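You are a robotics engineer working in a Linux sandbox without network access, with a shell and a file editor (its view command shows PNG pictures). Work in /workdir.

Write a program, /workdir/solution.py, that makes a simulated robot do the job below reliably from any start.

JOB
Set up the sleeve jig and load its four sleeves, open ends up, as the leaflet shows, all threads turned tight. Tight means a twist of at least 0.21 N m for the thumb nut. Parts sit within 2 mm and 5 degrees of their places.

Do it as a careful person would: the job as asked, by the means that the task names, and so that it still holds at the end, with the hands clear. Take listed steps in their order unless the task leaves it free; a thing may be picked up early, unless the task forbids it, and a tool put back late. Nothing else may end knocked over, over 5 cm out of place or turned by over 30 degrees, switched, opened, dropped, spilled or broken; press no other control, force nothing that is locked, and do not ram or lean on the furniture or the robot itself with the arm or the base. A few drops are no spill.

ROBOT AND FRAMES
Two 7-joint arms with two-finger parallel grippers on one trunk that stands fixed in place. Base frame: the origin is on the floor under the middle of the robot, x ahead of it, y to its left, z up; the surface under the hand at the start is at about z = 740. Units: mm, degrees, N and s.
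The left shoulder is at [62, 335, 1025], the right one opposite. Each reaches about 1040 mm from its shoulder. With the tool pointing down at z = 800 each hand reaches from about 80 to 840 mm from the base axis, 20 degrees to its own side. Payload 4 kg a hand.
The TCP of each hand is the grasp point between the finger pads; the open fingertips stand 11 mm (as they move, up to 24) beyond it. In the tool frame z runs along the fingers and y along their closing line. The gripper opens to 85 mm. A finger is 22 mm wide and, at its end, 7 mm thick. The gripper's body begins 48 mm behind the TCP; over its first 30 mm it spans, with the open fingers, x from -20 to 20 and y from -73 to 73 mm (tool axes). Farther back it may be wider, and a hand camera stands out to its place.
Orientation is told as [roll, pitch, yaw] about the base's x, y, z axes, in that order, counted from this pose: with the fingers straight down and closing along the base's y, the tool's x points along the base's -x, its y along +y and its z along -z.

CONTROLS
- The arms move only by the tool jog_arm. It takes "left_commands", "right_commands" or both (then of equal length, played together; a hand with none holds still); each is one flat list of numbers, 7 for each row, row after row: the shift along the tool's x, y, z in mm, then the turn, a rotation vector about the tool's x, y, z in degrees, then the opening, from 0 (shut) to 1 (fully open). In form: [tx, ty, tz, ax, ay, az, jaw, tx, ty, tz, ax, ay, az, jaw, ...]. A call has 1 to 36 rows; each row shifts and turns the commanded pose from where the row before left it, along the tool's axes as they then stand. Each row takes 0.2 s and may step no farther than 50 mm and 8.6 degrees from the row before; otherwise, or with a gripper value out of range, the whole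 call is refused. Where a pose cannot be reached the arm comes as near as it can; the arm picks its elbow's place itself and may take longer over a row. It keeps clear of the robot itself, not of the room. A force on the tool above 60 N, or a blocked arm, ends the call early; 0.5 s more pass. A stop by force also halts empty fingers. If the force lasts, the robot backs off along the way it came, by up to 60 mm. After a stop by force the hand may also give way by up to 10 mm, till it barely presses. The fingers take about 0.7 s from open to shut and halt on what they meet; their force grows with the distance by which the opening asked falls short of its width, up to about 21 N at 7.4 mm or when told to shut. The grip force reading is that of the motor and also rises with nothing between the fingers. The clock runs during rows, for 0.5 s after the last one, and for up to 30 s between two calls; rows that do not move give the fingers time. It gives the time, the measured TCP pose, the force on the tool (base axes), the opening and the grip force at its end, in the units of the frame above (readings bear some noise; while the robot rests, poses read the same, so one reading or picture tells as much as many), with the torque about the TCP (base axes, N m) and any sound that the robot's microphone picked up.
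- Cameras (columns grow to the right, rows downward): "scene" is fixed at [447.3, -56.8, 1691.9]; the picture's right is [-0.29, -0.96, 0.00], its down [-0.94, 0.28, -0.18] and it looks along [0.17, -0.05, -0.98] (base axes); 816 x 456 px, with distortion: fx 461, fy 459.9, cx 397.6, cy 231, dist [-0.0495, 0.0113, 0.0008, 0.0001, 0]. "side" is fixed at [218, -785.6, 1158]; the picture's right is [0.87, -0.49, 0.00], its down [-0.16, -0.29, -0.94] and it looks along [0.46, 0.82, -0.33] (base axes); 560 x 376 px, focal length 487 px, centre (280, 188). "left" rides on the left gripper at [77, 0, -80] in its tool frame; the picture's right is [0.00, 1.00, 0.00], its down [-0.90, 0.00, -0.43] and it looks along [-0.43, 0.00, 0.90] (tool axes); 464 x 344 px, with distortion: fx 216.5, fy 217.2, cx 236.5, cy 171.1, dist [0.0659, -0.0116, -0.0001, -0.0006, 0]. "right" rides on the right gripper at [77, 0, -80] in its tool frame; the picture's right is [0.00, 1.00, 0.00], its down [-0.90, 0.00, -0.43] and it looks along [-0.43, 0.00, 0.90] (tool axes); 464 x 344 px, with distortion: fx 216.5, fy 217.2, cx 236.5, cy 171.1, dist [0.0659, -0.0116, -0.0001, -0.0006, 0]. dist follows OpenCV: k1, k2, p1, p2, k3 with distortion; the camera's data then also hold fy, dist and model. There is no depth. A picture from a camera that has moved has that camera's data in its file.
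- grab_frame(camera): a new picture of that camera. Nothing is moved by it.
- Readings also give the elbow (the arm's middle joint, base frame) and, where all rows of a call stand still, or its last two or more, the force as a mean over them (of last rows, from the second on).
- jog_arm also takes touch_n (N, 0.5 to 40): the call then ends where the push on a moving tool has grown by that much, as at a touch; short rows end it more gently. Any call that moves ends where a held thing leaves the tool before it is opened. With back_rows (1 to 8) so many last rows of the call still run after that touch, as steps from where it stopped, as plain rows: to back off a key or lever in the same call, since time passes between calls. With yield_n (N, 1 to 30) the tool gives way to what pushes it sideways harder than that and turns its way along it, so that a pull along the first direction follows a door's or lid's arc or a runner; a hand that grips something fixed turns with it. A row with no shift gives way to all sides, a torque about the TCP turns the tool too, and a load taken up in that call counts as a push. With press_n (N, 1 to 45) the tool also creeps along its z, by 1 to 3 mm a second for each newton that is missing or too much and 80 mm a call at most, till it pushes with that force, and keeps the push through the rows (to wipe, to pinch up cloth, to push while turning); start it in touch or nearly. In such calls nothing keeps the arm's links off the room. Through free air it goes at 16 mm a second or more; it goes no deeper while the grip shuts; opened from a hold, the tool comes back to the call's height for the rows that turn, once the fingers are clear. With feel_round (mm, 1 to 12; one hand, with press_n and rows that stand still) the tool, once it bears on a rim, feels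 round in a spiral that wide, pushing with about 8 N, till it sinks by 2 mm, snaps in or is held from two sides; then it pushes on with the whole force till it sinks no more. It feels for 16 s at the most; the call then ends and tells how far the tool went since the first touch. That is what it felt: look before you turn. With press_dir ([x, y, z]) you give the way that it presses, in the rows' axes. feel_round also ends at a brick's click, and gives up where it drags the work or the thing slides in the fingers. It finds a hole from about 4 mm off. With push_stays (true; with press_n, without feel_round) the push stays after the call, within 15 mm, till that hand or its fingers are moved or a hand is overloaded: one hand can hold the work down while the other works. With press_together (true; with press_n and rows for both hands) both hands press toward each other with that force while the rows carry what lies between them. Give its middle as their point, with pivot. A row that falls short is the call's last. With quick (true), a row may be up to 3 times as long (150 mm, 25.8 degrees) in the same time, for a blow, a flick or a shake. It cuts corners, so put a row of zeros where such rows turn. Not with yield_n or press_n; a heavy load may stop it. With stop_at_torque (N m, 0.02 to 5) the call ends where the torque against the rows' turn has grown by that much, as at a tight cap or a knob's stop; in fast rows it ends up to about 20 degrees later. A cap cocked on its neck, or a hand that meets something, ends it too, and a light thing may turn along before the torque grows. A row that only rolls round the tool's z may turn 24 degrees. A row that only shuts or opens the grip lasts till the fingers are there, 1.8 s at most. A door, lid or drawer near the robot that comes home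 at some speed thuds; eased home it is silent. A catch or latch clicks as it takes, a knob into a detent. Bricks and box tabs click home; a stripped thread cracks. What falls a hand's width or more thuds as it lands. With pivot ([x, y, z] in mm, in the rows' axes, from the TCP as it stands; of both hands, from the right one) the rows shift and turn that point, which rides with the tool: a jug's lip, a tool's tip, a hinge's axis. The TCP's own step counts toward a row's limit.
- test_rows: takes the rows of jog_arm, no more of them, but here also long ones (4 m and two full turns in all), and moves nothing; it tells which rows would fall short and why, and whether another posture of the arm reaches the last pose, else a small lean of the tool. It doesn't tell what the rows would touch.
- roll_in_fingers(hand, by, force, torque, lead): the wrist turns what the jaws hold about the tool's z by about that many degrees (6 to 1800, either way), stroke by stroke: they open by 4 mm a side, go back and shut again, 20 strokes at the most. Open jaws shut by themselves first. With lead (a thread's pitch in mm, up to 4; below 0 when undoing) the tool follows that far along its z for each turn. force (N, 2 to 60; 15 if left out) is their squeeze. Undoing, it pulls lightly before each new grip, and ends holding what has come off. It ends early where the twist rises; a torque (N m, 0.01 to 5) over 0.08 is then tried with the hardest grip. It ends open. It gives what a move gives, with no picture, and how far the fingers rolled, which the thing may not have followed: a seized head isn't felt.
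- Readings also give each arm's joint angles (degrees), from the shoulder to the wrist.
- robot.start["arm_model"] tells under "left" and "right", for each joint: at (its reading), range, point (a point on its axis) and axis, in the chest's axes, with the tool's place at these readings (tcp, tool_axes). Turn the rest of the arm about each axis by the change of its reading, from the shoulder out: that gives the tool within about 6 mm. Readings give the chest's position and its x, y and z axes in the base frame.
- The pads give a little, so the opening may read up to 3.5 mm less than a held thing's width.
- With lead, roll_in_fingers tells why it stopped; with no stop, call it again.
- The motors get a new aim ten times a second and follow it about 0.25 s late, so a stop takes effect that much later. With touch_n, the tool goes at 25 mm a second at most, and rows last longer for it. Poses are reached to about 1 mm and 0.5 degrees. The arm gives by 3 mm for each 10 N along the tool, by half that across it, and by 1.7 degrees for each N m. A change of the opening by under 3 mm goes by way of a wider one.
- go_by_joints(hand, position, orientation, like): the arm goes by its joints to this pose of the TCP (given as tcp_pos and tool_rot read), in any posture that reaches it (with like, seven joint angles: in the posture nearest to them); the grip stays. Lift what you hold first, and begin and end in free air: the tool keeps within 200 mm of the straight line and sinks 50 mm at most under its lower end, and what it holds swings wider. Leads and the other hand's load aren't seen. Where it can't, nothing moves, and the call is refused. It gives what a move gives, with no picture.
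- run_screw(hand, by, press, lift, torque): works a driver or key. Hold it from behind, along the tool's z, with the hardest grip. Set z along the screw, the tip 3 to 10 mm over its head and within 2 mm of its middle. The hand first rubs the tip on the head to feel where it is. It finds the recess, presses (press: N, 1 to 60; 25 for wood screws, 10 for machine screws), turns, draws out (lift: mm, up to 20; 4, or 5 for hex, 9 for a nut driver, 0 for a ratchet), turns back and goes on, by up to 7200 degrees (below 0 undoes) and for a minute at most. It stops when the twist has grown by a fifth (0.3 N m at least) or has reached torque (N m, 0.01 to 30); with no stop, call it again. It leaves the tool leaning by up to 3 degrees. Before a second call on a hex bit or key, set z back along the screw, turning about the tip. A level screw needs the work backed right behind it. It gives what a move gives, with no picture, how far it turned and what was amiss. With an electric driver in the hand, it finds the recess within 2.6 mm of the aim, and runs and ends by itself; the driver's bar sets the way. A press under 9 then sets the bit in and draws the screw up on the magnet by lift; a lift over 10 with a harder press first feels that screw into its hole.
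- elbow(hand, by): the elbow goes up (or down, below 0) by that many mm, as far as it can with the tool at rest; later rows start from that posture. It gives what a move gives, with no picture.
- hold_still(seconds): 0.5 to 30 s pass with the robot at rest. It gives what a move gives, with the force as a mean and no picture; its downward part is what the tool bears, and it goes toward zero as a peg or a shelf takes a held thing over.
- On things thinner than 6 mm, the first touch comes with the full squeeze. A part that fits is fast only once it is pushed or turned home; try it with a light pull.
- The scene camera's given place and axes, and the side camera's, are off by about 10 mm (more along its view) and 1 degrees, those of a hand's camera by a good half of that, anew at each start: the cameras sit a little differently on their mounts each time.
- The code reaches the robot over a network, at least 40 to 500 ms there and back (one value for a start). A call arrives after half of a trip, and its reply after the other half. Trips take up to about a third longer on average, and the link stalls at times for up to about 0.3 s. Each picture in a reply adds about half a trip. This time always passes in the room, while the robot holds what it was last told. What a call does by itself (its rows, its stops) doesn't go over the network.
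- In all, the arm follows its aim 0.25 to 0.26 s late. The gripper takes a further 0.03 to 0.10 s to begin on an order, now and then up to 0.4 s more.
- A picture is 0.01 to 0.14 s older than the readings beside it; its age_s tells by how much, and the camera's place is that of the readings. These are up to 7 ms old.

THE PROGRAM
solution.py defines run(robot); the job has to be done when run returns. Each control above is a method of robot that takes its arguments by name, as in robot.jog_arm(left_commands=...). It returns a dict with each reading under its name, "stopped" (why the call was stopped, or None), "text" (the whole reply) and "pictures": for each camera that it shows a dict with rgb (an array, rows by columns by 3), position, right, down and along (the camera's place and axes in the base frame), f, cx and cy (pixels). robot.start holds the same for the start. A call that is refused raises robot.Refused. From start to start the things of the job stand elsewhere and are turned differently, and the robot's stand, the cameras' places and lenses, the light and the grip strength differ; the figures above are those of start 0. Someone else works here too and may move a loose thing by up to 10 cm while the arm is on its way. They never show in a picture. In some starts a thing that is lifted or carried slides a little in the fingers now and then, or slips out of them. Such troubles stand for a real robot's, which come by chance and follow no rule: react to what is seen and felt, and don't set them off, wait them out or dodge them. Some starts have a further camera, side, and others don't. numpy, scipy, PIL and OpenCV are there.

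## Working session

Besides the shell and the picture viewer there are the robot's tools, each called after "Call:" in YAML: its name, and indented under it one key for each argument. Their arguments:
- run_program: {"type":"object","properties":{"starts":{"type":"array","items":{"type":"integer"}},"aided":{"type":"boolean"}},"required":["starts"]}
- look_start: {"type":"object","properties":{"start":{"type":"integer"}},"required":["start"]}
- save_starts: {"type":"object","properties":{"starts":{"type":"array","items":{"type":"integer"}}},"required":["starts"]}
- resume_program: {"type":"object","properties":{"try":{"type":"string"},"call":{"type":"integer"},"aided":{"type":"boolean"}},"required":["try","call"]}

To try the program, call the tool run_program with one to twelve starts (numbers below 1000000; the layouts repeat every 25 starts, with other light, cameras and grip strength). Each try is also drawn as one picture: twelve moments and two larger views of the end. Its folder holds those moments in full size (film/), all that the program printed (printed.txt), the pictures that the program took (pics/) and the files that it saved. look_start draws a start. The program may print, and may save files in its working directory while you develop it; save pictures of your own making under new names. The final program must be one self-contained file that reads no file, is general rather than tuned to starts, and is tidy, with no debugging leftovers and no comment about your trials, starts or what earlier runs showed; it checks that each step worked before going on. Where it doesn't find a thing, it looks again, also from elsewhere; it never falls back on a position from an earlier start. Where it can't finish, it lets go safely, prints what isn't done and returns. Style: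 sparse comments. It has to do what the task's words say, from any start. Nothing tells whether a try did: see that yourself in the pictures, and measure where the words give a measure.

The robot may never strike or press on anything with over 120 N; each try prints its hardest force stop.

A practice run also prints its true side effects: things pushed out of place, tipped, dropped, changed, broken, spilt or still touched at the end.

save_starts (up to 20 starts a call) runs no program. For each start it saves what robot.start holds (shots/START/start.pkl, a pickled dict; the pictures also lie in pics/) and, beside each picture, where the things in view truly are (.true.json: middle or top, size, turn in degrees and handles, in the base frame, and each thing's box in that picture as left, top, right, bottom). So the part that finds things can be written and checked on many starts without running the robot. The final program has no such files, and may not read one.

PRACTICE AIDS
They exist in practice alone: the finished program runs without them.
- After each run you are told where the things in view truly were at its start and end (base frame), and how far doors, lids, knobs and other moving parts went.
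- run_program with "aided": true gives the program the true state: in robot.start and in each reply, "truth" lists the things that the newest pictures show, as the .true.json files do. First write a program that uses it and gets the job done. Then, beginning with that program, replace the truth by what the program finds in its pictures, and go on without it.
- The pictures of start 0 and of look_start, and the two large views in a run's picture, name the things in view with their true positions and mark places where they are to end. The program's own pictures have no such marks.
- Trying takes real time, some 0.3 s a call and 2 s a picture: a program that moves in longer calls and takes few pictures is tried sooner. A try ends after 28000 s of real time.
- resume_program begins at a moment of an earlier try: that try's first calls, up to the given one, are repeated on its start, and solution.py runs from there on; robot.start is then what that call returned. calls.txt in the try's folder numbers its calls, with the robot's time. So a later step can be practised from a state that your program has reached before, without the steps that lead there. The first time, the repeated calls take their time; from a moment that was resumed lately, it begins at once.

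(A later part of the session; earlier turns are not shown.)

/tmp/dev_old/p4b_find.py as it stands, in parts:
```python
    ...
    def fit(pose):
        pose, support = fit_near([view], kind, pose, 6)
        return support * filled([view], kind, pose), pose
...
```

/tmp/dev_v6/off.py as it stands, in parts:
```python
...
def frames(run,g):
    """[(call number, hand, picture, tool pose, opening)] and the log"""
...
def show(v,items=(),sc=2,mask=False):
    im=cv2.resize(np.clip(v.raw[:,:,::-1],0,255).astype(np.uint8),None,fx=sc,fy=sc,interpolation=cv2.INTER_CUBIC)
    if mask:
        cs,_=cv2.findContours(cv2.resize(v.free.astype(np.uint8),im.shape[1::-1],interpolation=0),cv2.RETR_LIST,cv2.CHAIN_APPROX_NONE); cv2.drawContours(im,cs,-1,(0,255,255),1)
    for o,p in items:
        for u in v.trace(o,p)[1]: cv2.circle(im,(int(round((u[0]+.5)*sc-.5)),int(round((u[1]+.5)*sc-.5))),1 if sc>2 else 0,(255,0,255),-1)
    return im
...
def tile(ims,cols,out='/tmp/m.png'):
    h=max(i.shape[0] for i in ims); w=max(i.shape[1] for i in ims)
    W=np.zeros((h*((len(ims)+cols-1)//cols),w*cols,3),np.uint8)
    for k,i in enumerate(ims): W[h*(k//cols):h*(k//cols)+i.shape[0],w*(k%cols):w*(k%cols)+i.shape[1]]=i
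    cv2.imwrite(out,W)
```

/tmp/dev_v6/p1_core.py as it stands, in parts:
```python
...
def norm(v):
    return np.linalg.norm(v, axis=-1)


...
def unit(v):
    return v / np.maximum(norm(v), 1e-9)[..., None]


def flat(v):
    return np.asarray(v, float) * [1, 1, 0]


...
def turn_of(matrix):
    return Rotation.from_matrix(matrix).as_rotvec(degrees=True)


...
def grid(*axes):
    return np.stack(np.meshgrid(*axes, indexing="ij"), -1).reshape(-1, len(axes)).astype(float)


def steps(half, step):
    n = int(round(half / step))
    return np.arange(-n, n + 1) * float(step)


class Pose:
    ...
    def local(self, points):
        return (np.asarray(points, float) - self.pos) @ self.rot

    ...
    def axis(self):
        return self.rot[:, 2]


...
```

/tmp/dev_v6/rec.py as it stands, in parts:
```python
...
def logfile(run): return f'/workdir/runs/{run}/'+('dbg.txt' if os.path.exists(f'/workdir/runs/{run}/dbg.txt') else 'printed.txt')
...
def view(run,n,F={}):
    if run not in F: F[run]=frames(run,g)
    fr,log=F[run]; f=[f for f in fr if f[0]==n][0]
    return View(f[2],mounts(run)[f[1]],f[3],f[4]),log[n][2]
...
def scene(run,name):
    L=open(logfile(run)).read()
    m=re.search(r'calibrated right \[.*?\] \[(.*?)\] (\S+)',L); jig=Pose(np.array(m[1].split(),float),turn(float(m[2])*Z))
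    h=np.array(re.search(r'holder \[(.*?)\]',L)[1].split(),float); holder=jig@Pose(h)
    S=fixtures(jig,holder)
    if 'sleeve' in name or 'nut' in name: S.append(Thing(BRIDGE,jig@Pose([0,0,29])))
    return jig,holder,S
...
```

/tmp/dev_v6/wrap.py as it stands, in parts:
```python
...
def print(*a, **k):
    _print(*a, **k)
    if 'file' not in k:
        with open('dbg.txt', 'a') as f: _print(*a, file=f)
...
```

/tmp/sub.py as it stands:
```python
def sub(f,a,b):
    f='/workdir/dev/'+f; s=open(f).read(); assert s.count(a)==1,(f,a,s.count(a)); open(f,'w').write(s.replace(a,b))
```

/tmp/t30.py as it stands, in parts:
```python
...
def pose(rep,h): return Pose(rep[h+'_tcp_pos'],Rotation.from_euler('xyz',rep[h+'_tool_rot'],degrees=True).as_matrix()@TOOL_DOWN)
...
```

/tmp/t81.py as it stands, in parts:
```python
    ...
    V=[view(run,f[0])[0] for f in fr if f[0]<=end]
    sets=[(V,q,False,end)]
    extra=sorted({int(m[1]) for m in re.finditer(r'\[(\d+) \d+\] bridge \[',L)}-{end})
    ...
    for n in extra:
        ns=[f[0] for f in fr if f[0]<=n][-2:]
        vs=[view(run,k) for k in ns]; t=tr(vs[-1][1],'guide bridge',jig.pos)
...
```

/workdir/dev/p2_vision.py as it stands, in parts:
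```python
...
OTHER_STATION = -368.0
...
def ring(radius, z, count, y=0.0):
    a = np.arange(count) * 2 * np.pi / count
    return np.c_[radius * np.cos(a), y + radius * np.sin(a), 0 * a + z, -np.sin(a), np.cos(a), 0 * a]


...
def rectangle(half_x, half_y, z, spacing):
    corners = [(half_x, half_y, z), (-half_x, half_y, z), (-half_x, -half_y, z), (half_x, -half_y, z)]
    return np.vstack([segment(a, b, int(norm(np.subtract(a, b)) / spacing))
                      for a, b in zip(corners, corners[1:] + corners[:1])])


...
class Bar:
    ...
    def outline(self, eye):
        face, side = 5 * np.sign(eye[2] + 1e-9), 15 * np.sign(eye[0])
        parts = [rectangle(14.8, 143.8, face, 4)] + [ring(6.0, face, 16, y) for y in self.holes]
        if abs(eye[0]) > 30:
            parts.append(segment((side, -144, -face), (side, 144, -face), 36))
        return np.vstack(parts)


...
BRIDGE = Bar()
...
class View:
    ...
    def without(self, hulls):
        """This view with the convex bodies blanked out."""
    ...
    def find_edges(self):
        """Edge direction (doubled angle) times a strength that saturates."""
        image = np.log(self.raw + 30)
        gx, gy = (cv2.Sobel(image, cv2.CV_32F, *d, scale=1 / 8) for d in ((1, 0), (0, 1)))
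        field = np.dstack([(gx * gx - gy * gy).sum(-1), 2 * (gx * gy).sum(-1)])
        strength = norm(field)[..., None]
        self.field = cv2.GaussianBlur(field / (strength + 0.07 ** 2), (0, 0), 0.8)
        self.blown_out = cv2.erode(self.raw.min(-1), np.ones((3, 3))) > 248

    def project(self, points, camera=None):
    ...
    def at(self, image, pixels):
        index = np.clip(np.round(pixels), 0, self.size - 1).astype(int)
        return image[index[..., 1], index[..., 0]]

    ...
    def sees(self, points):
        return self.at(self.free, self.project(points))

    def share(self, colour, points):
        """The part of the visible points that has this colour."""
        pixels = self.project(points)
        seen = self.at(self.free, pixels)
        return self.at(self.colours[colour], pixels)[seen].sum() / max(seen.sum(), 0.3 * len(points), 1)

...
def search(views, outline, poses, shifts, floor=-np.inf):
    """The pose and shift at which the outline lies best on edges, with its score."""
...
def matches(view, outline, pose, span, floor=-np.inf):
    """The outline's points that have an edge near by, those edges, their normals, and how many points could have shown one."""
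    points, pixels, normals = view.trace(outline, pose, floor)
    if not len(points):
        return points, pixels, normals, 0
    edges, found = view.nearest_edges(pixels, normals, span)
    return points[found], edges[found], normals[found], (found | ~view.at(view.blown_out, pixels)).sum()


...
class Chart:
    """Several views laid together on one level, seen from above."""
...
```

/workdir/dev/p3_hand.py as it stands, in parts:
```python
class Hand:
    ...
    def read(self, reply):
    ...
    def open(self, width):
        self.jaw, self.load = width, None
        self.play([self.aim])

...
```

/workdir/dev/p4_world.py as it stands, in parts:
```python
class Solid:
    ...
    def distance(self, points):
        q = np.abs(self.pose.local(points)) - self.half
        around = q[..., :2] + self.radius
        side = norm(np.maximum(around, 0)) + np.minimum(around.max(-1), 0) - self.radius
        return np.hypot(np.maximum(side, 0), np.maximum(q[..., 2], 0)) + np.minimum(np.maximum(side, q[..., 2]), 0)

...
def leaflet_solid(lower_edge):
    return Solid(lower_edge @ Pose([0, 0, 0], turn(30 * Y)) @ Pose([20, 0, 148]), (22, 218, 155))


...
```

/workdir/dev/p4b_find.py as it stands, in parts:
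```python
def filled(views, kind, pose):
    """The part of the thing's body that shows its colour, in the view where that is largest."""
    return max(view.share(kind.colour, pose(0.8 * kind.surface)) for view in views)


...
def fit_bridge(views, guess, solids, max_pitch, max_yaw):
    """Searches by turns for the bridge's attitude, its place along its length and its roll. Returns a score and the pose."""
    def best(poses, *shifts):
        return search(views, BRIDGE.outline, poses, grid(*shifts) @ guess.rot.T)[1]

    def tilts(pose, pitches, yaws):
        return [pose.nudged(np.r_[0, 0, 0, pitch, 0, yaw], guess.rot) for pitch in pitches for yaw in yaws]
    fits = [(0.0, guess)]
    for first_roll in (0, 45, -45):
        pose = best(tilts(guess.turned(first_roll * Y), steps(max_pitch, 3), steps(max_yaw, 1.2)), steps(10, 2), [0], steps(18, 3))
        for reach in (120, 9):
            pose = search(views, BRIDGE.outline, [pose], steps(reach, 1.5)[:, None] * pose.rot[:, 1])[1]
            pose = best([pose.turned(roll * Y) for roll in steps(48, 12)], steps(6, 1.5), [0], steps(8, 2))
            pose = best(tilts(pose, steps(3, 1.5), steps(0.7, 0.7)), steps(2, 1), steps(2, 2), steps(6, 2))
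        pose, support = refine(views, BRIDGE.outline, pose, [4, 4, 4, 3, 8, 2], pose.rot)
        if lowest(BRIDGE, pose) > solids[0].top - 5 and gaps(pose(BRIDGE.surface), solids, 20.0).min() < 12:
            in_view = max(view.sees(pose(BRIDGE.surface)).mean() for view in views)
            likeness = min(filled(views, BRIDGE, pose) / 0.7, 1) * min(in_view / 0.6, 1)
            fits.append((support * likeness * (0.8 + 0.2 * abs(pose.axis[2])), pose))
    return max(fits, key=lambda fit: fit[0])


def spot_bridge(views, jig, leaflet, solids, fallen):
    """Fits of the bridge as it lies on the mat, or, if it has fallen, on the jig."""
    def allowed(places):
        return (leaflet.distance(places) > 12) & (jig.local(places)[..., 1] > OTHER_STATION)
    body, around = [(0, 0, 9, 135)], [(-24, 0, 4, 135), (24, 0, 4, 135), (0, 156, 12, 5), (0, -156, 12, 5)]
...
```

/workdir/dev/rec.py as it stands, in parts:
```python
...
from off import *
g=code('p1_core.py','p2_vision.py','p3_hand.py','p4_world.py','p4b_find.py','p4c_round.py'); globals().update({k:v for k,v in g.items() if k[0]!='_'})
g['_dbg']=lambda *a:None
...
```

View /tmp/m.png

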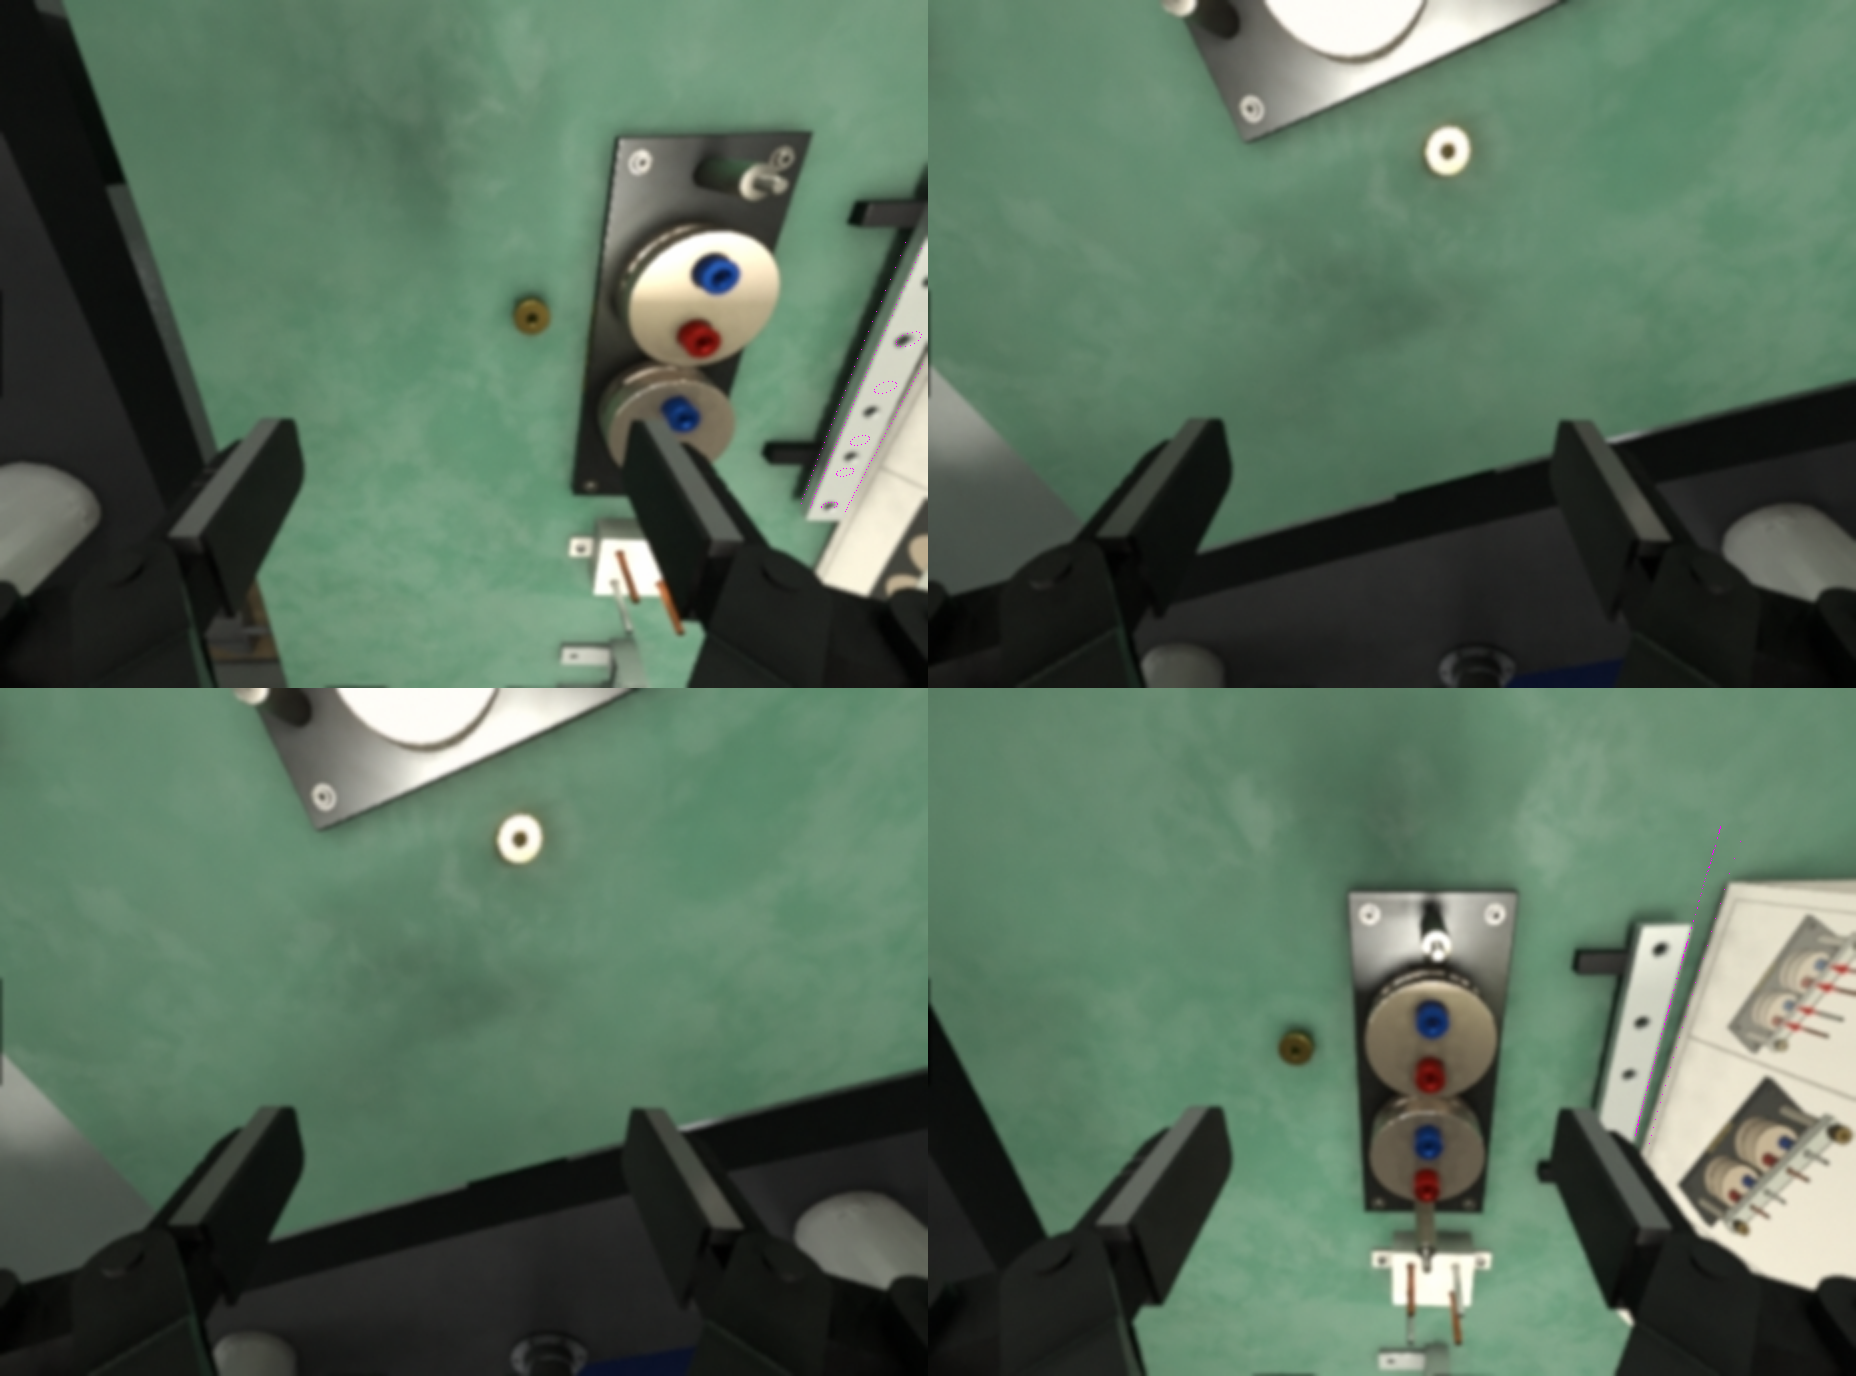

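```bash
cd /workdir; python3 - <<'E'
exec(open('/tmp/sub.py').read())
sub('p2_vision.py','''        self.blown_out = cv2.erode(self.raw.min(-1), np.ones((3, 3))) > 248
''','')
sub('p2_vision.py','''    """The outline's points that have an edge near by, those edges, their normals, and how many points could have shown one."""
''','''    """The outline's points that have an edge near by, those edges, their normals, and how many points are in view."""
''')
sub('p2_vision.py','''(found | ~view.at(view.blown_out, pixels)).sum()''','''len(points)''')
sub('p4b_find.py','''    fits = [(0.0, guess)]
    for first_roll in (0, 45, -45):''','''
    def clarity(view, pose):
        """Low if the view shows little of the bridge, not in its colour, or so edge-on that any line would fit."""
        face_on = abs(unit(pose.local(view.camera.pos) * [1, 0, 1])[2])
        shares = [view.sees(pose(BRIDGE.surface)).mean() / 0.6, filled([view], BRIDGE, pose) / 0.7, 0.3 + 2 * face_on]
        return np.minimum(shares, 1).prod()
    fits = [(0.0, guess)]
    for first_roll in (0, 45, -45, 90):''')
sub('p4b_find.py','''for roll in steps(48, 12)]''','''for roll in steps(12, 12)]''')
sub('p4b_find.py','''            in_view = max(view.sees(pose(BRIDGE.surface)).mean() for view in views)
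            likeness = min(filled(views, BRIDGE, pose) / 0.7, 1) * min(in_view / 0.6, 1)
            fits.append((support * likeness * (0.8 + 0.2 * abs(pose.axis[2])), pose))
''','''            fits.append((support * max(clarity(view, pose) for view in views) * (0.8 + 0.2 * abs(pose.axis[2])), pose))
''')
sub('p4b_find.py','''        return (leaflet.distance(places) > 12) & (jig.local(places)[..., 1] > OTHER_STATION)''','''        return (leaflet.distance(places) > 12) & (norm(flat(places - jig(40 * X))) < 290)''')
E
sed -i "s/sets=\[(V,q,False,end)\]/sets=[(V,q,False,end)] if run in ('010_start8','016_start56','015_start45','015_start36','016_start55','016_start60','010_start5','014_start37') else []/" /tmp/t81.py
python3 /tmp/t81.py 0 > /tmp/a1.txt 2>&1 & python3 /tmp/t81.py 1 > /tmp/a2.txt 2>&1; wait; cat /tmp/a1.txt /tmp/a2.txt | sed 's/  */ /g'
```

```text
start5 25 11 0.71 [-0 -0 -0] tilt 1/0 44
start38 157 2 0.60 [ 0 -1 0] tilt 2/0 14
start38 161 2 0.42 [ 1 -43 -0] tilt 10/0 13
start45 30 14 0.57 [-0 -1 -1] tilt 2/0 34
start56 34 16 0.32 [ 0 1 -2] tilt 6/0 40
start56 115 2 0.60 [-0 1 2] tilt 6/0 10
start56 147 2 0.00 [118 -48 -54] tilt 0/0 | 0.26 [-0 -2 -0] tilt 10/0 | 0.37 [193 -6 -25] tilt 31/0 | 0.35 [193 4 -24] tilt 41/0 59
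start56 149 2 0.07 [ 70 -32 -55] tilt 52/0 | 0.36 [-11 -5 -6] tilt 84/0 | 0.23 [226 101 -14] tilt 24/0 | 0.00 [110 -50 -44] tilt 0/0 68
start56 176 2 0.39 [207 55 -58] tilt 18/0 | 0.56 [-1 -1 1] tilt 1/0 21
start56 184 2 0.00 [-2 2 5] tilt 0/0 | 0.00 [-230 108 -14] tilt 0/0 | 0.05 [-72 143 -58] tilt 11/0 36
start56 195 2 0.31 [199 88 -43] tilt 28/0 | 0.52 [-1 4 8] tilt 9/0 15
start56 205 2 0.15 [-69 -1 -55] tilt 7/0 | 0.25 [ 8 5 -5] tilt 79/0 | 0.00 [188 12 -14] tilt 0/0 | 0.24 [183 27 -29] tilt 58/0 62
start8 24 11 0.66 [-1 0 -1] tilt 40/42 48
start8 136 2 0.36 [-6 8 9] tilt 43/90 | 0.22 [-103 -80 37] tilt 49/90 | 0.54 [104 -29 23] tilt 57/90 50
start37 24 11 0.61 [-0 -1 0] tilt 3/0 31
start45 120 2 0.20 [-155 -294 6] tilt 3/0 | 0.07 [-145 18 76] tilt 6/0 | 0.47 [-22 -17 21] tilt 15/0 24
start45 122 2 0.36 [ -0 101 -4] tilt 10/0 | 0.23 [-152 -28 71] tilt 3/0 | 0.11 [110 7 44] tilt 41/0 | 0.21 [-123 36 33] tilt 21/0 48
start36 24 11 0.69 [-1 -1 0] tilt 6/5 35
start51 127 2 0.71 [0 0 1] tilt 2/180 14
start51 138 2 0.77 [ 0 0 -0] tilt 3/180 15
start55 30 14 0.66 [-0 -1 1] tilt 2/0 42
start60 24 11 0.73 [ 0 -1 -1] tilt 5/5 36
```

```bash
cd /workdir; python3 - <<'E'
exec(open('/tmp/sub.py').read())
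sub('p4b_find.py','''    for first_roll in (0, 45, -45, 90):''','''    for first_roll, max_roll in ((0, 0), (0, 48), (45, 48), (-45, 48)):''')
sub('p4b_find.py','''for roll in steps(12, 12)]''','''for roll in steps(max_roll, 12)]''')
E
sed -n '/^def fit_bridge/,/^def spot_leaflet/p' dev/p4b_find.py
sed -i "s/sets=\[(V,q,False,end)\] if run in (.*) else \[\]/sets=[(V,q,False,end)] if run in ('010_start8','015_start36') else []/" /tmp/t81.py
timeout 560 python3 /tmp/t81.py 0 > /tmp/a1.txt 2>&1 & timeout 560 python3 /tmp/t81.py 1 > /tmp/a2.txt 2>&1; wait; cat /tmp/a1.txt /tmp/a2.txt | sed 's/  */ /g'
```

```text
def fit_bridge(views, guess, solids, max_pitch, max_yaw):
    """Searches by turns for the bridge's attitude, its place along its length and its roll. Returns a score and the pose."""
    def best(poses, *shifts):
        return search(views, BRIDGE.outline, poses, grid(*shifts) @ guess.rot.T)[1]

    def tilts(pose, pitches, yaws):
        return [pose.nudged(np.r_[0, 0, 0, pitch, 0, yaw], guess.rot) for pitch in pitches for yaw in yaws]

    def clarity(view, pose):
        """Low if the view shows little of the bridge, not in its colour, or so edge-on that any line would fit."""
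        face_on = abs(unit(pose.local(view.camera.pos) * [1, 0, 1])[2])
        shares = [view.sees(pose(BRIDGE.surface)).mean() / 0.6, filled([view], BRIDGE, pose) / 0.7, 0.3 + 2 * face_on]
        return np.minimum(shares, 1).prod()
    fits = [(0.0, guess)]
    for first_roll, max_roll in ((0, 0), (0, 48), (45, 48), (-45, 48)):
        pose = best(tilts(guess.turned(first_roll * Y), steps(max_pitch, 3), steps(max_yaw, 1.2)), steps(10, 2), [0], steps(18, 3))
        for reach in (120, 9):
            pose = search(views, BRIDGE.outline, [pose], steps(reach, 1.5)[:, None] * pose.rot[:, 1])[1]
            pose = best([pose.turned(roll * Y) for roll in steps(max_roll, 12)], steps(6, 1.5), [0], steps(8, 2))
            pose = best(tilts(pose, steps(3, 1.5), steps(0.7, 0.7)), steps(2, 1), steps(2, 2), steps(6, 2))
        pose, support = refine(views, BRIDGE.outline, pose, [4, 4, 4, 3, 8, 2], pose.rot)
        if lowest(BRIDGE, pose) > solids[0].top - 5 and gaps(pose(BRIDGE.surface), solids, 20.0).min() < 12:
            fits.append((support * max(clarity(view, pose) for view in views) * (0.8 + 0.2 * abs(pose.axis[2])), pose))
    return max(fits, key=lambda fit: fit[0])


def spot_bridge(views, jig, leaflet, solids, fallen):
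    """Fits of the bridge as it lies on the mat, or, if it has fallen, on the jig."""
    def allowed(places):
        return (leaflet.distance(places) > 12) & (norm(flat(places - jig(40 * X))) < 290)
    body, around = [(0, 0, 9, 135)], [(-24, 0, 4, 135), (24, 0, 4, 135), (0, 156, 12, 5), (0, -156, 12, 5)]
    bench, yaws = jig.pos[2] + BENCH, np.arange(-90, 90, 2)
    chart = Chart(views, jig.pos, bench + 20)
    score, guess = chart.best_match([(chart.pale, body), (chart.bench, around)], yaws, allowed)
    if score > 0.25:
        yield fit_bridge(views, guess, solids, 6, 2.4)
    if not fallen:
        return
    yield fit_bridge(views, jig @ Pose(BRIDGE_TOP * Z), solids, 9, 4.8)
    for level in (60, 30):
        chart = Chart(views, jig.pos, bench + level, 330)
        _, guess = chart.best_match([(chart.pale, body), (1 - chart.pale, around)], yaws, allowed)
        yield fit_bridge(views, guess, solids, 21, 6)


def spot_leaflet(chart, jig):
start38 157 2 0.59 [ 0 -1 0] tilt 7/0 12
start38 161 2 0.50 [ 1 -10 -1] tilt 9/0 11
start56 115 2 0.62 [-0 1 2] tilt 4/0 10
start56 147 2 0.00 [118 -48 -54] tilt 0/0 | 0.29 [ 0 -1 1] tilt 10/0 | 0.39 [189 -11 -19] tilt 29/0 | 0.39 [192 8 -24] tilt 29/0 43
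start56 149 2 0.12 [ 72 -39 -66] tilt 2/0 | 0.29 [-1 -1 -0] tilt 2/0 | 0.23 [226 101 -14] tilt 24/0 | 0.00 [110 -50 -44] tilt 0/0 55
start56 176 2 0.35 [207 56 -62] tilt 4/0 | 0.58 [-1 -1 1] tilt 2/0 18
start56 184 2 0.00 [-2 2 5] tilt 0/0 | 0.00 [-230 108 -14] tilt 0/0 | 0.03 [-72 146 -58] tilt 4/0 31
start56 195 2 0.35 [199 88 -46] tilt 20/0 | 0.52 [-1 4 8] tilt 9/0 16
start56 205 2 0.15 [-69 -1 -55] tilt 7/0 | 0.29 [-1 1 1] tilt 10/0 | 0.38 [187 27 -19] tilt 23/0 | 0.18 [168 115 -45] tilt 10/0 46
start8 24 11 0.66 [-1 0 -1] tilt 40/42 42
start8 136 2 0.35 [ 3 6 11] tilt 64/90 | 0.24 [-100 -81 45] tilt 1/90 | 0.52 [ 98 -22 15] tilt 57/90 38
start45 120 2 0.22 [-158 -281 9] tilt 25/0 | 0.07 [-145 18 76] tilt 6/0 | 0.51 [-20 -18 20] tilt 15/0 19
start45 122 2 0.37 [ -3 102 1] tilt 7/0 | 0.23 [-152 -28 71] tilt 3/0 | 0.11 [110 7 44] tilt 41/0 | 0.24 [-125 35 38] tilt 21/0 39
start36 24 11 0.69 [-1 -1 0] tilt 6/5 27
start51 127 2 0.70 [0 0 1] tilt 3/180 11
start51 138 2 0.76 [-0 0 -0] tilt 5/180 10
```

```bash
cd /workdir; grep -n "bridge" runs/010_start8/printed.txt | cut -c1-170 | head -20; cat > /tmp/t82.py <<'E'
exec(open('/workdir/dev/rec.py').read())
run=sys.argv[1]; fr,log=frames(run,g); L=open(logfile(run)).read()
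jig,holder,S=scene(run,'x')
lf=re.search(r'leaflet \[(.*?)\]',L); leaflet=leaflet_solid(jig@Pose(np.array(lf[1].split(),float) if lf else [170,0,-45])); S.append(leaflet)
ims=[]; print(jig.pos,lf)
for n in map(int,sys.argv[2:]):
    vs=[view(run,k)[0] for k in [f[0] for f in fr if f[0]<=n][-2:]]; P=[]
    for sup,pose in spot_bridge(vs,jig,leaflet,S,True):
        print(n,round(sup,2),pose.pos,turn_of(pose.rot),[np.array([v.share('grey',pose(.8*BRIDGE.surface)),v.sees(pose(BRIDGE.surface)).mean(),abs(unit(pose.local(v.camera.pos)*[1,0,1])[2])]) for v in vs]); P.append(pose)
        if sup>.4: break
    ims+=[show(v,[(BRIDGE.outline,P[0]),(BRIDGE.outline,pose)],sc=2) for v in vs]
tile(ims,2)
E
python3 /tmp/t82.py 010_start8 136
```

```text
14:[24 61] bridge [752.3 -83.1 753.4] [  2.2 -41.    5.7] 0.66
58:[127 295] ----- guide bridge
60:[129 303] examined guide bridge [752.8 -83.5 753.9] [-0.6 -0.1  0.8] 0.71 1.0 None truth-est [ 0.2 -0.5  0.1] tilt 42 yaw -84.0
61:guide bridge: the fingers missed the guide bridge
62:[134 313] ----- guide bridge
63:[136 315] bridge [757.1 -98.4 748. ] [ 0.7 55.9  8.2] 0.51
64:guide bridge: the guide bridge cannot be gripped where it is
65:[136 315] ----- guide bridge
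66:guide bridge: the guide bridge cannot be gripped where it is
67:[136 315] ----- guide bridge
68:guide bridge: the guide bridge cannot be gripped where it is
69:[136 315] ----- guide bridge
70:guide bridge: the guide bridge cannot be gripped where it is
71:[136 315] ----- guide bridge
72:guide bridge: the guide bridge cannot be gripped where it is
73:[136 315] ----- guide bridge
74:guide bridge: the guide bridge cannot be gripped where it is
75:[136 315] ----- guide bridge
76:guide bridge: the guide bridge cannot be gripped where it is
77:[136 315] ----- guide bridge
[ 654.7 -169.1  784.7] <re.Match object; span=(222, 249), match='leaflet [216.    5.9 -42. ]'>
136 0.35 [758.22 -77.12 765.73] [   4.6  -115.51    4.6 ] [array([1.  , 0.81, 0.04]), array([0.75, 0.87, 0.2 ])]
136 0.24 [ 654.7  -164.46  799.55] [-0.79 -0.49 -2.36] [array([0.5 , 0.24, 0.91]), array([0.61, 1.  , 1.  ])]
136 0.52 [ 853.02 -104.65  769.87] [-3.92 57.01 -8.05] [array([0.84, 0.72, 0.34]), array([0.44, 0.89, 0.02])]
```

View /tmp/m.png

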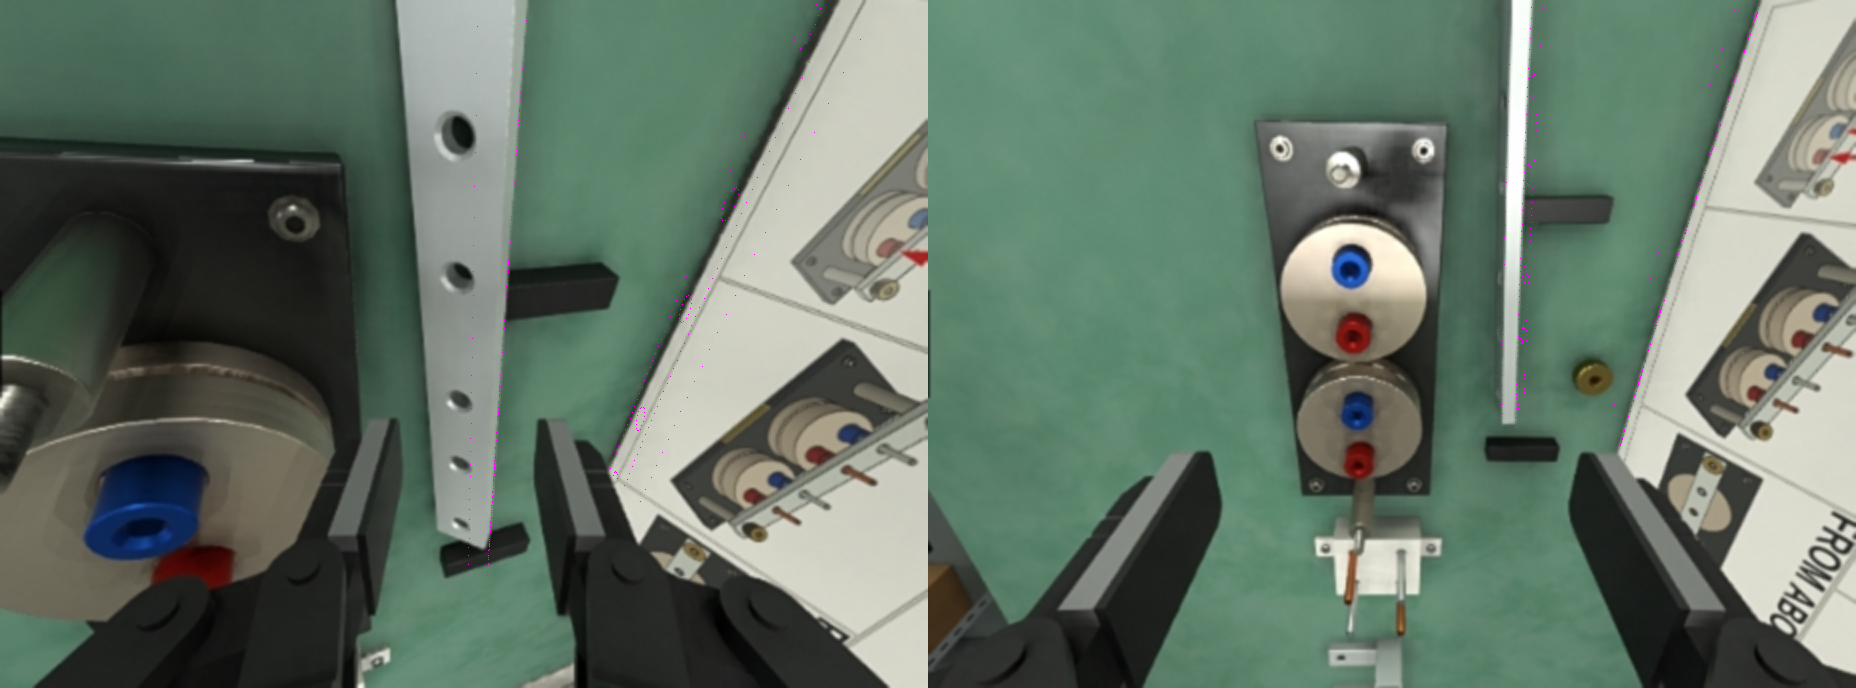

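```bash
cd /workdir; python3 - <<'E'
exec(open('/tmp/sub.py').read())
sub('p2_vision.py','''        parts = [rectangle(14.8, 143.8, face, 4)] + [ring(6.0, face, 16, y) for y in self.holes]
''','''        if abs(eye[2]) < 0.22 * abs(eye[0]):
            return rectangle(5, 144, side, 4)[:, [2, 1, 0, 5, 4, 3]]
        parts = [rectangle(14.8, 143.8, face, 4)] + [ring(6.0, face, 16, y) for y in self.holes]
''')
sub('p4b_find.py','''        """Low if the view shows little of the bridge, not in its colour, or so edge-on that any line would fit."""
        face_on = abs(unit(pose.local(view.camera.pos) * [1, 0, 1])[2])
        shares = [view.sees(pose(BRIDGE.surface)).mean() / 0.6, filled([view], BRIDGE, pose) / 0.7, 0.3 + 2 * face_on]
        return np.minimum(shares, 1).prod()
''','''        return min(view.sees(pose(BRIDGE.surface)).mean() / 0.6, 1) * min(filled([view], BRIDGE, pose) / 0.7, 1)
''')
sub('p4b_find.py','''    chart = Chart(views, jig.pos, bench + 20)
''','''    views = [view.without([leaflet.pose(grid([-28], [-225, 225], [-150, 0]))]) for view in views]
    chart = Chart(views, jig.pos, bench + 20)
''')
E
python3 - <<'E'
s=open('/tmp/t81.py').read()
s=s.replace("ns=[f[0] for f in fr if f[0]<=n][-2:]","ns=[f[0] for f in fr if f[0]<=n][-(1 if run=='010_start8' else 2):]")
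s=s.replace("('010_start8','015_start36')","('010_start8','015_start36','015_start45','016_start55','016_start56')")
open('/tmp/t81.py','w').write(s)
E
timeout 560 python3 /tmp/t81.py 0 > /tmp/a1.txt 2>&1 & timeout 560 python3 /tmp/t81.py 1 > /tmp/a2.txt 2>&1; wait; cat /tmp/a1.txt /tmp/a2.txt | sed 's/  */ /g'
```

```text
start38 157 2 0.35 [-91 -4 -5] tilt 4/0 | 0.20 [-135 -0 39] tilt 18/0 | 0.33 [142 -24 74] tilt 85/0 | 0.00 [157 -58 12] tilt 0/0 37
start38 161 2 0.26 [-88 2 8] tilt 6/0 | 0.22 [-135 0 37] tilt 1/0 | 0.00 [133 -30 42] tilt 0/0 | 0.00 [155 -18 12] tilt 0/0 42
start45 30 14 0.60 [-0 -1 0] tilt 4/0 42
start56 34 16 0.37 [-0 0 -1] tilt 2/0 50
start56 115 2 0.62 [-0 1 2] tilt 4/0 11
start56 147 2 0.00 [118 -50 -54] tilt 0/0 | 0.29 [ 0 -1 1] tilt 10/0 | 0.07 [118 -32 -10] tilt 23/0 | 0.32 [ 44 -9 -68] tilt 13/0 74
start56 149 2 0.12 [ 72 -39 -66] tilt 2/0 | 0.29 [-1 -1 -0] tilt 2/0 | 0.00 [108 -26 -14] tilt 0/0 | 0.00 [110 -50 -44] tilt 0/0 65
start56 176 2 0.30 [ 51 8 -37] tilt 81/0 | 0.58 [-1 -1 1] tilt 2/0 22
start56 184 2 0.00 [-2 2 5] tilt 0/0 | 0.00 [-230 108 -14] tilt 0/0 | 0.03 [-72 146 -58] tilt 4/0 31
start56 195 2 0.18 [ 23 136 -48] tilt 7/0 | 0.52 [-1 4 8] tilt 9/0 12
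start56 205 2 0.15 [-69 -1 -55] tilt 7/0 | 0.29 [-1 1 1] tilt 10/0 | 0.04 [165 84 -44] tilt 10/0 | 0.04 [169 38 -35] tilt 71/0 49
start8 24 11 0.66 [-1 0 -1] tilt 40/42 32
start8 136 1 0.25 [ 14 -16 -0] tilt 6/90 | 0.28 [-97 -81 37] tilt 37/90 | 0.40 [-9 -2 31] tilt 83/90 23
start45 120 2 0.20 [-155 -294 6] tilt 3/0 | 0.07 [-145 18 76] tilt 6/0 | 0.22 [-178 -243 23] tilt 24/0 | 0.12 [-113 23 19] tilt 63/0 33
start45 122 2 0.22 [-119 29 13] tilt 20/0 | 0.23 [-152 -28 71] tilt 3/0 | 0.23 [-129 45 54] tilt 24/0 | 0.24 [-125 35 38] tilt 21/0 53
start36 24 11 0.71 [-1 -1 0] tilt 6/5 35
start51 127 2 0.70 [0 0 1] tilt 3/180 12
start51 138 2 0.76 [-0 0 -0] tilt 5/180 12
start55 30 14 0.66 [-0 -1 1] tilt 2/0 42
```

```bash
cd /workdir; grep -h "\] holder \[" runs/01[456]*/printed.txt | sed 's/.*leaflet//' | tr -s ' ' | tr '\n' ';'; python3 - <<'E'
exec(open('/tmp/sub.py').read())
line='''    views = [view.without([leaflet.pose(grid([-28], [-225, 225], [-150, 0]))]) for view in views]
'''
sub('p4b_find.py',line,'')
sub('p4b_find.py','''    for level in (60, 30):
''',line+'''    for level in (60, 30):
''')
E
timeout 560 python3 /tmp/t81.py 0 > /tmp/a1.txt 2>&1 & timeout 560 python3 /tmp/t81.py 1 > /tmp/a2.txt 2>&1; wait; cat /tmp/a1.txt /tmp/a2.txt | sed 's/  */ /g'
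```

```text
 [192. -4.1 -42. ]; [206.3 -97.4 -42. ]; [196. -6.2 -42. ]; [220. -2. -42.]; [210. -9.9 -42. ]; [ 215.8 -106.4 -42. ]; [129.9 100.2 -42. ]; [212. -16.6 -42. ]; [218. -9.8 -42. ]; [ 154. -104. -42.]; [220. -2.5 -42. ]; [220. -0.5 -42. ]; [194. -3.8 -42. ]; [212. -9.8 -42. ]; [180. 61.9 -42. ]; [214. -18.1 -42. ]; [194. -58.1 -42. ]; [222. -2.3 -42. ]; [212. 6.4 -42. ]; [218.1 -47.7 -42. ]; [196. -6.3 -42. ]; [210.1 -97.8 -42. ]; [216. 9.9 -42. ]; [222. -1.8 -42. ]; [203.8 24.2 -42. ]; [198. -7.8 -42. ]; [222. -1.8 -42. ]; [212. 106. -42.]; [212. -9.7 -42. ]; [ 219.9 -108.2 -42. ];start38 157 2 0.59 [ 0 -1 0] tilt 7/0 13
start38 161 2 0.50 [ 1 -10 -1] tilt 9/0 10
start45 30 14 0.57 [-0 -1 -1] tilt 2/0 30
start56 34 16 0.37 [-0 0 -1] tilt 2/0 43
start56 115 2 0.62 [-0 1 2] tilt 4/0 11
start56 147 2 0.00 [118 -48 -54] tilt 0/0 | 0.29 [ 0 -1 1] tilt 10/0 | 0.07 [118 -32 -10] tilt 23/0 | 0.32 [ 44 -9 -68] tilt 13/0 59
start56 149 2 0.12 [ 72 -39 -66] tilt 2/0 | 0.29 [-1 -1 -0] tilt 2/0 | 0.00 [108 -26 -14] tilt 0/0 | 0.00 [110 -50 -44] tilt 0/0 61
start56 176 2 0.35 [207 56 -62] tilt 4/0 | 0.58 [-1 -1 1] tilt 2/0 20
start56 184 2 0.00 [-2 2 5] tilt 0/0 | 0.00 [-230 108 -14] tilt 0/0 | 0.03 [-72 146 -58] tilt 4/0 32
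start56 195 2 0.35 [199 88 -46] tilt 20/0 | 0.52 [-1 4 8] tilt 9/0 17
start56 205 2 0.15 [-69 -1 -55] tilt 7/0 | 0.29 [-1 1 1] tilt 10/0 | 0.04 [165 84 -44] tilt 10/0 | 0.04 [169 38 -35] tilt 71/0 49
start8 24 11 0.66 [-1 0 -1] tilt 40/42 39
start8 136 1 0.25 [ 14 -16 -0] tilt 6/90 | 0.28 [-97 -81 37] tilt 37/90 | 0.40 [-9 -2 31] tilt 83/90 21
start45 120 2 0.20 [-155 -294 6] tilt 3/0 | 0.07 [-145 18 76] tilt 6/0 | 0.22 [-178 -243 23] tilt 24/0 | 0.12 [-113 23 19] tilt 63/0 37
start45 122 2 0.37 [ -3 102 1] tilt 7/0 | 0.23 [-152 -28 71] tilt 3/0 | 0.23 [-129 45 54] tilt 24/0 | 0.24 [-125 35 38] tilt 21/0 47
start36 24 11 0.69 [-1 -1 0] tilt 6/5 25
start51 127 2 0.70 [0 0 1] tilt 3/180 10
start51 138 2 0.76 [-0 0 -0] tilt 5/180 9
start55 30 14 0.66 [-0 -1 1] tilt 2/0 39
```

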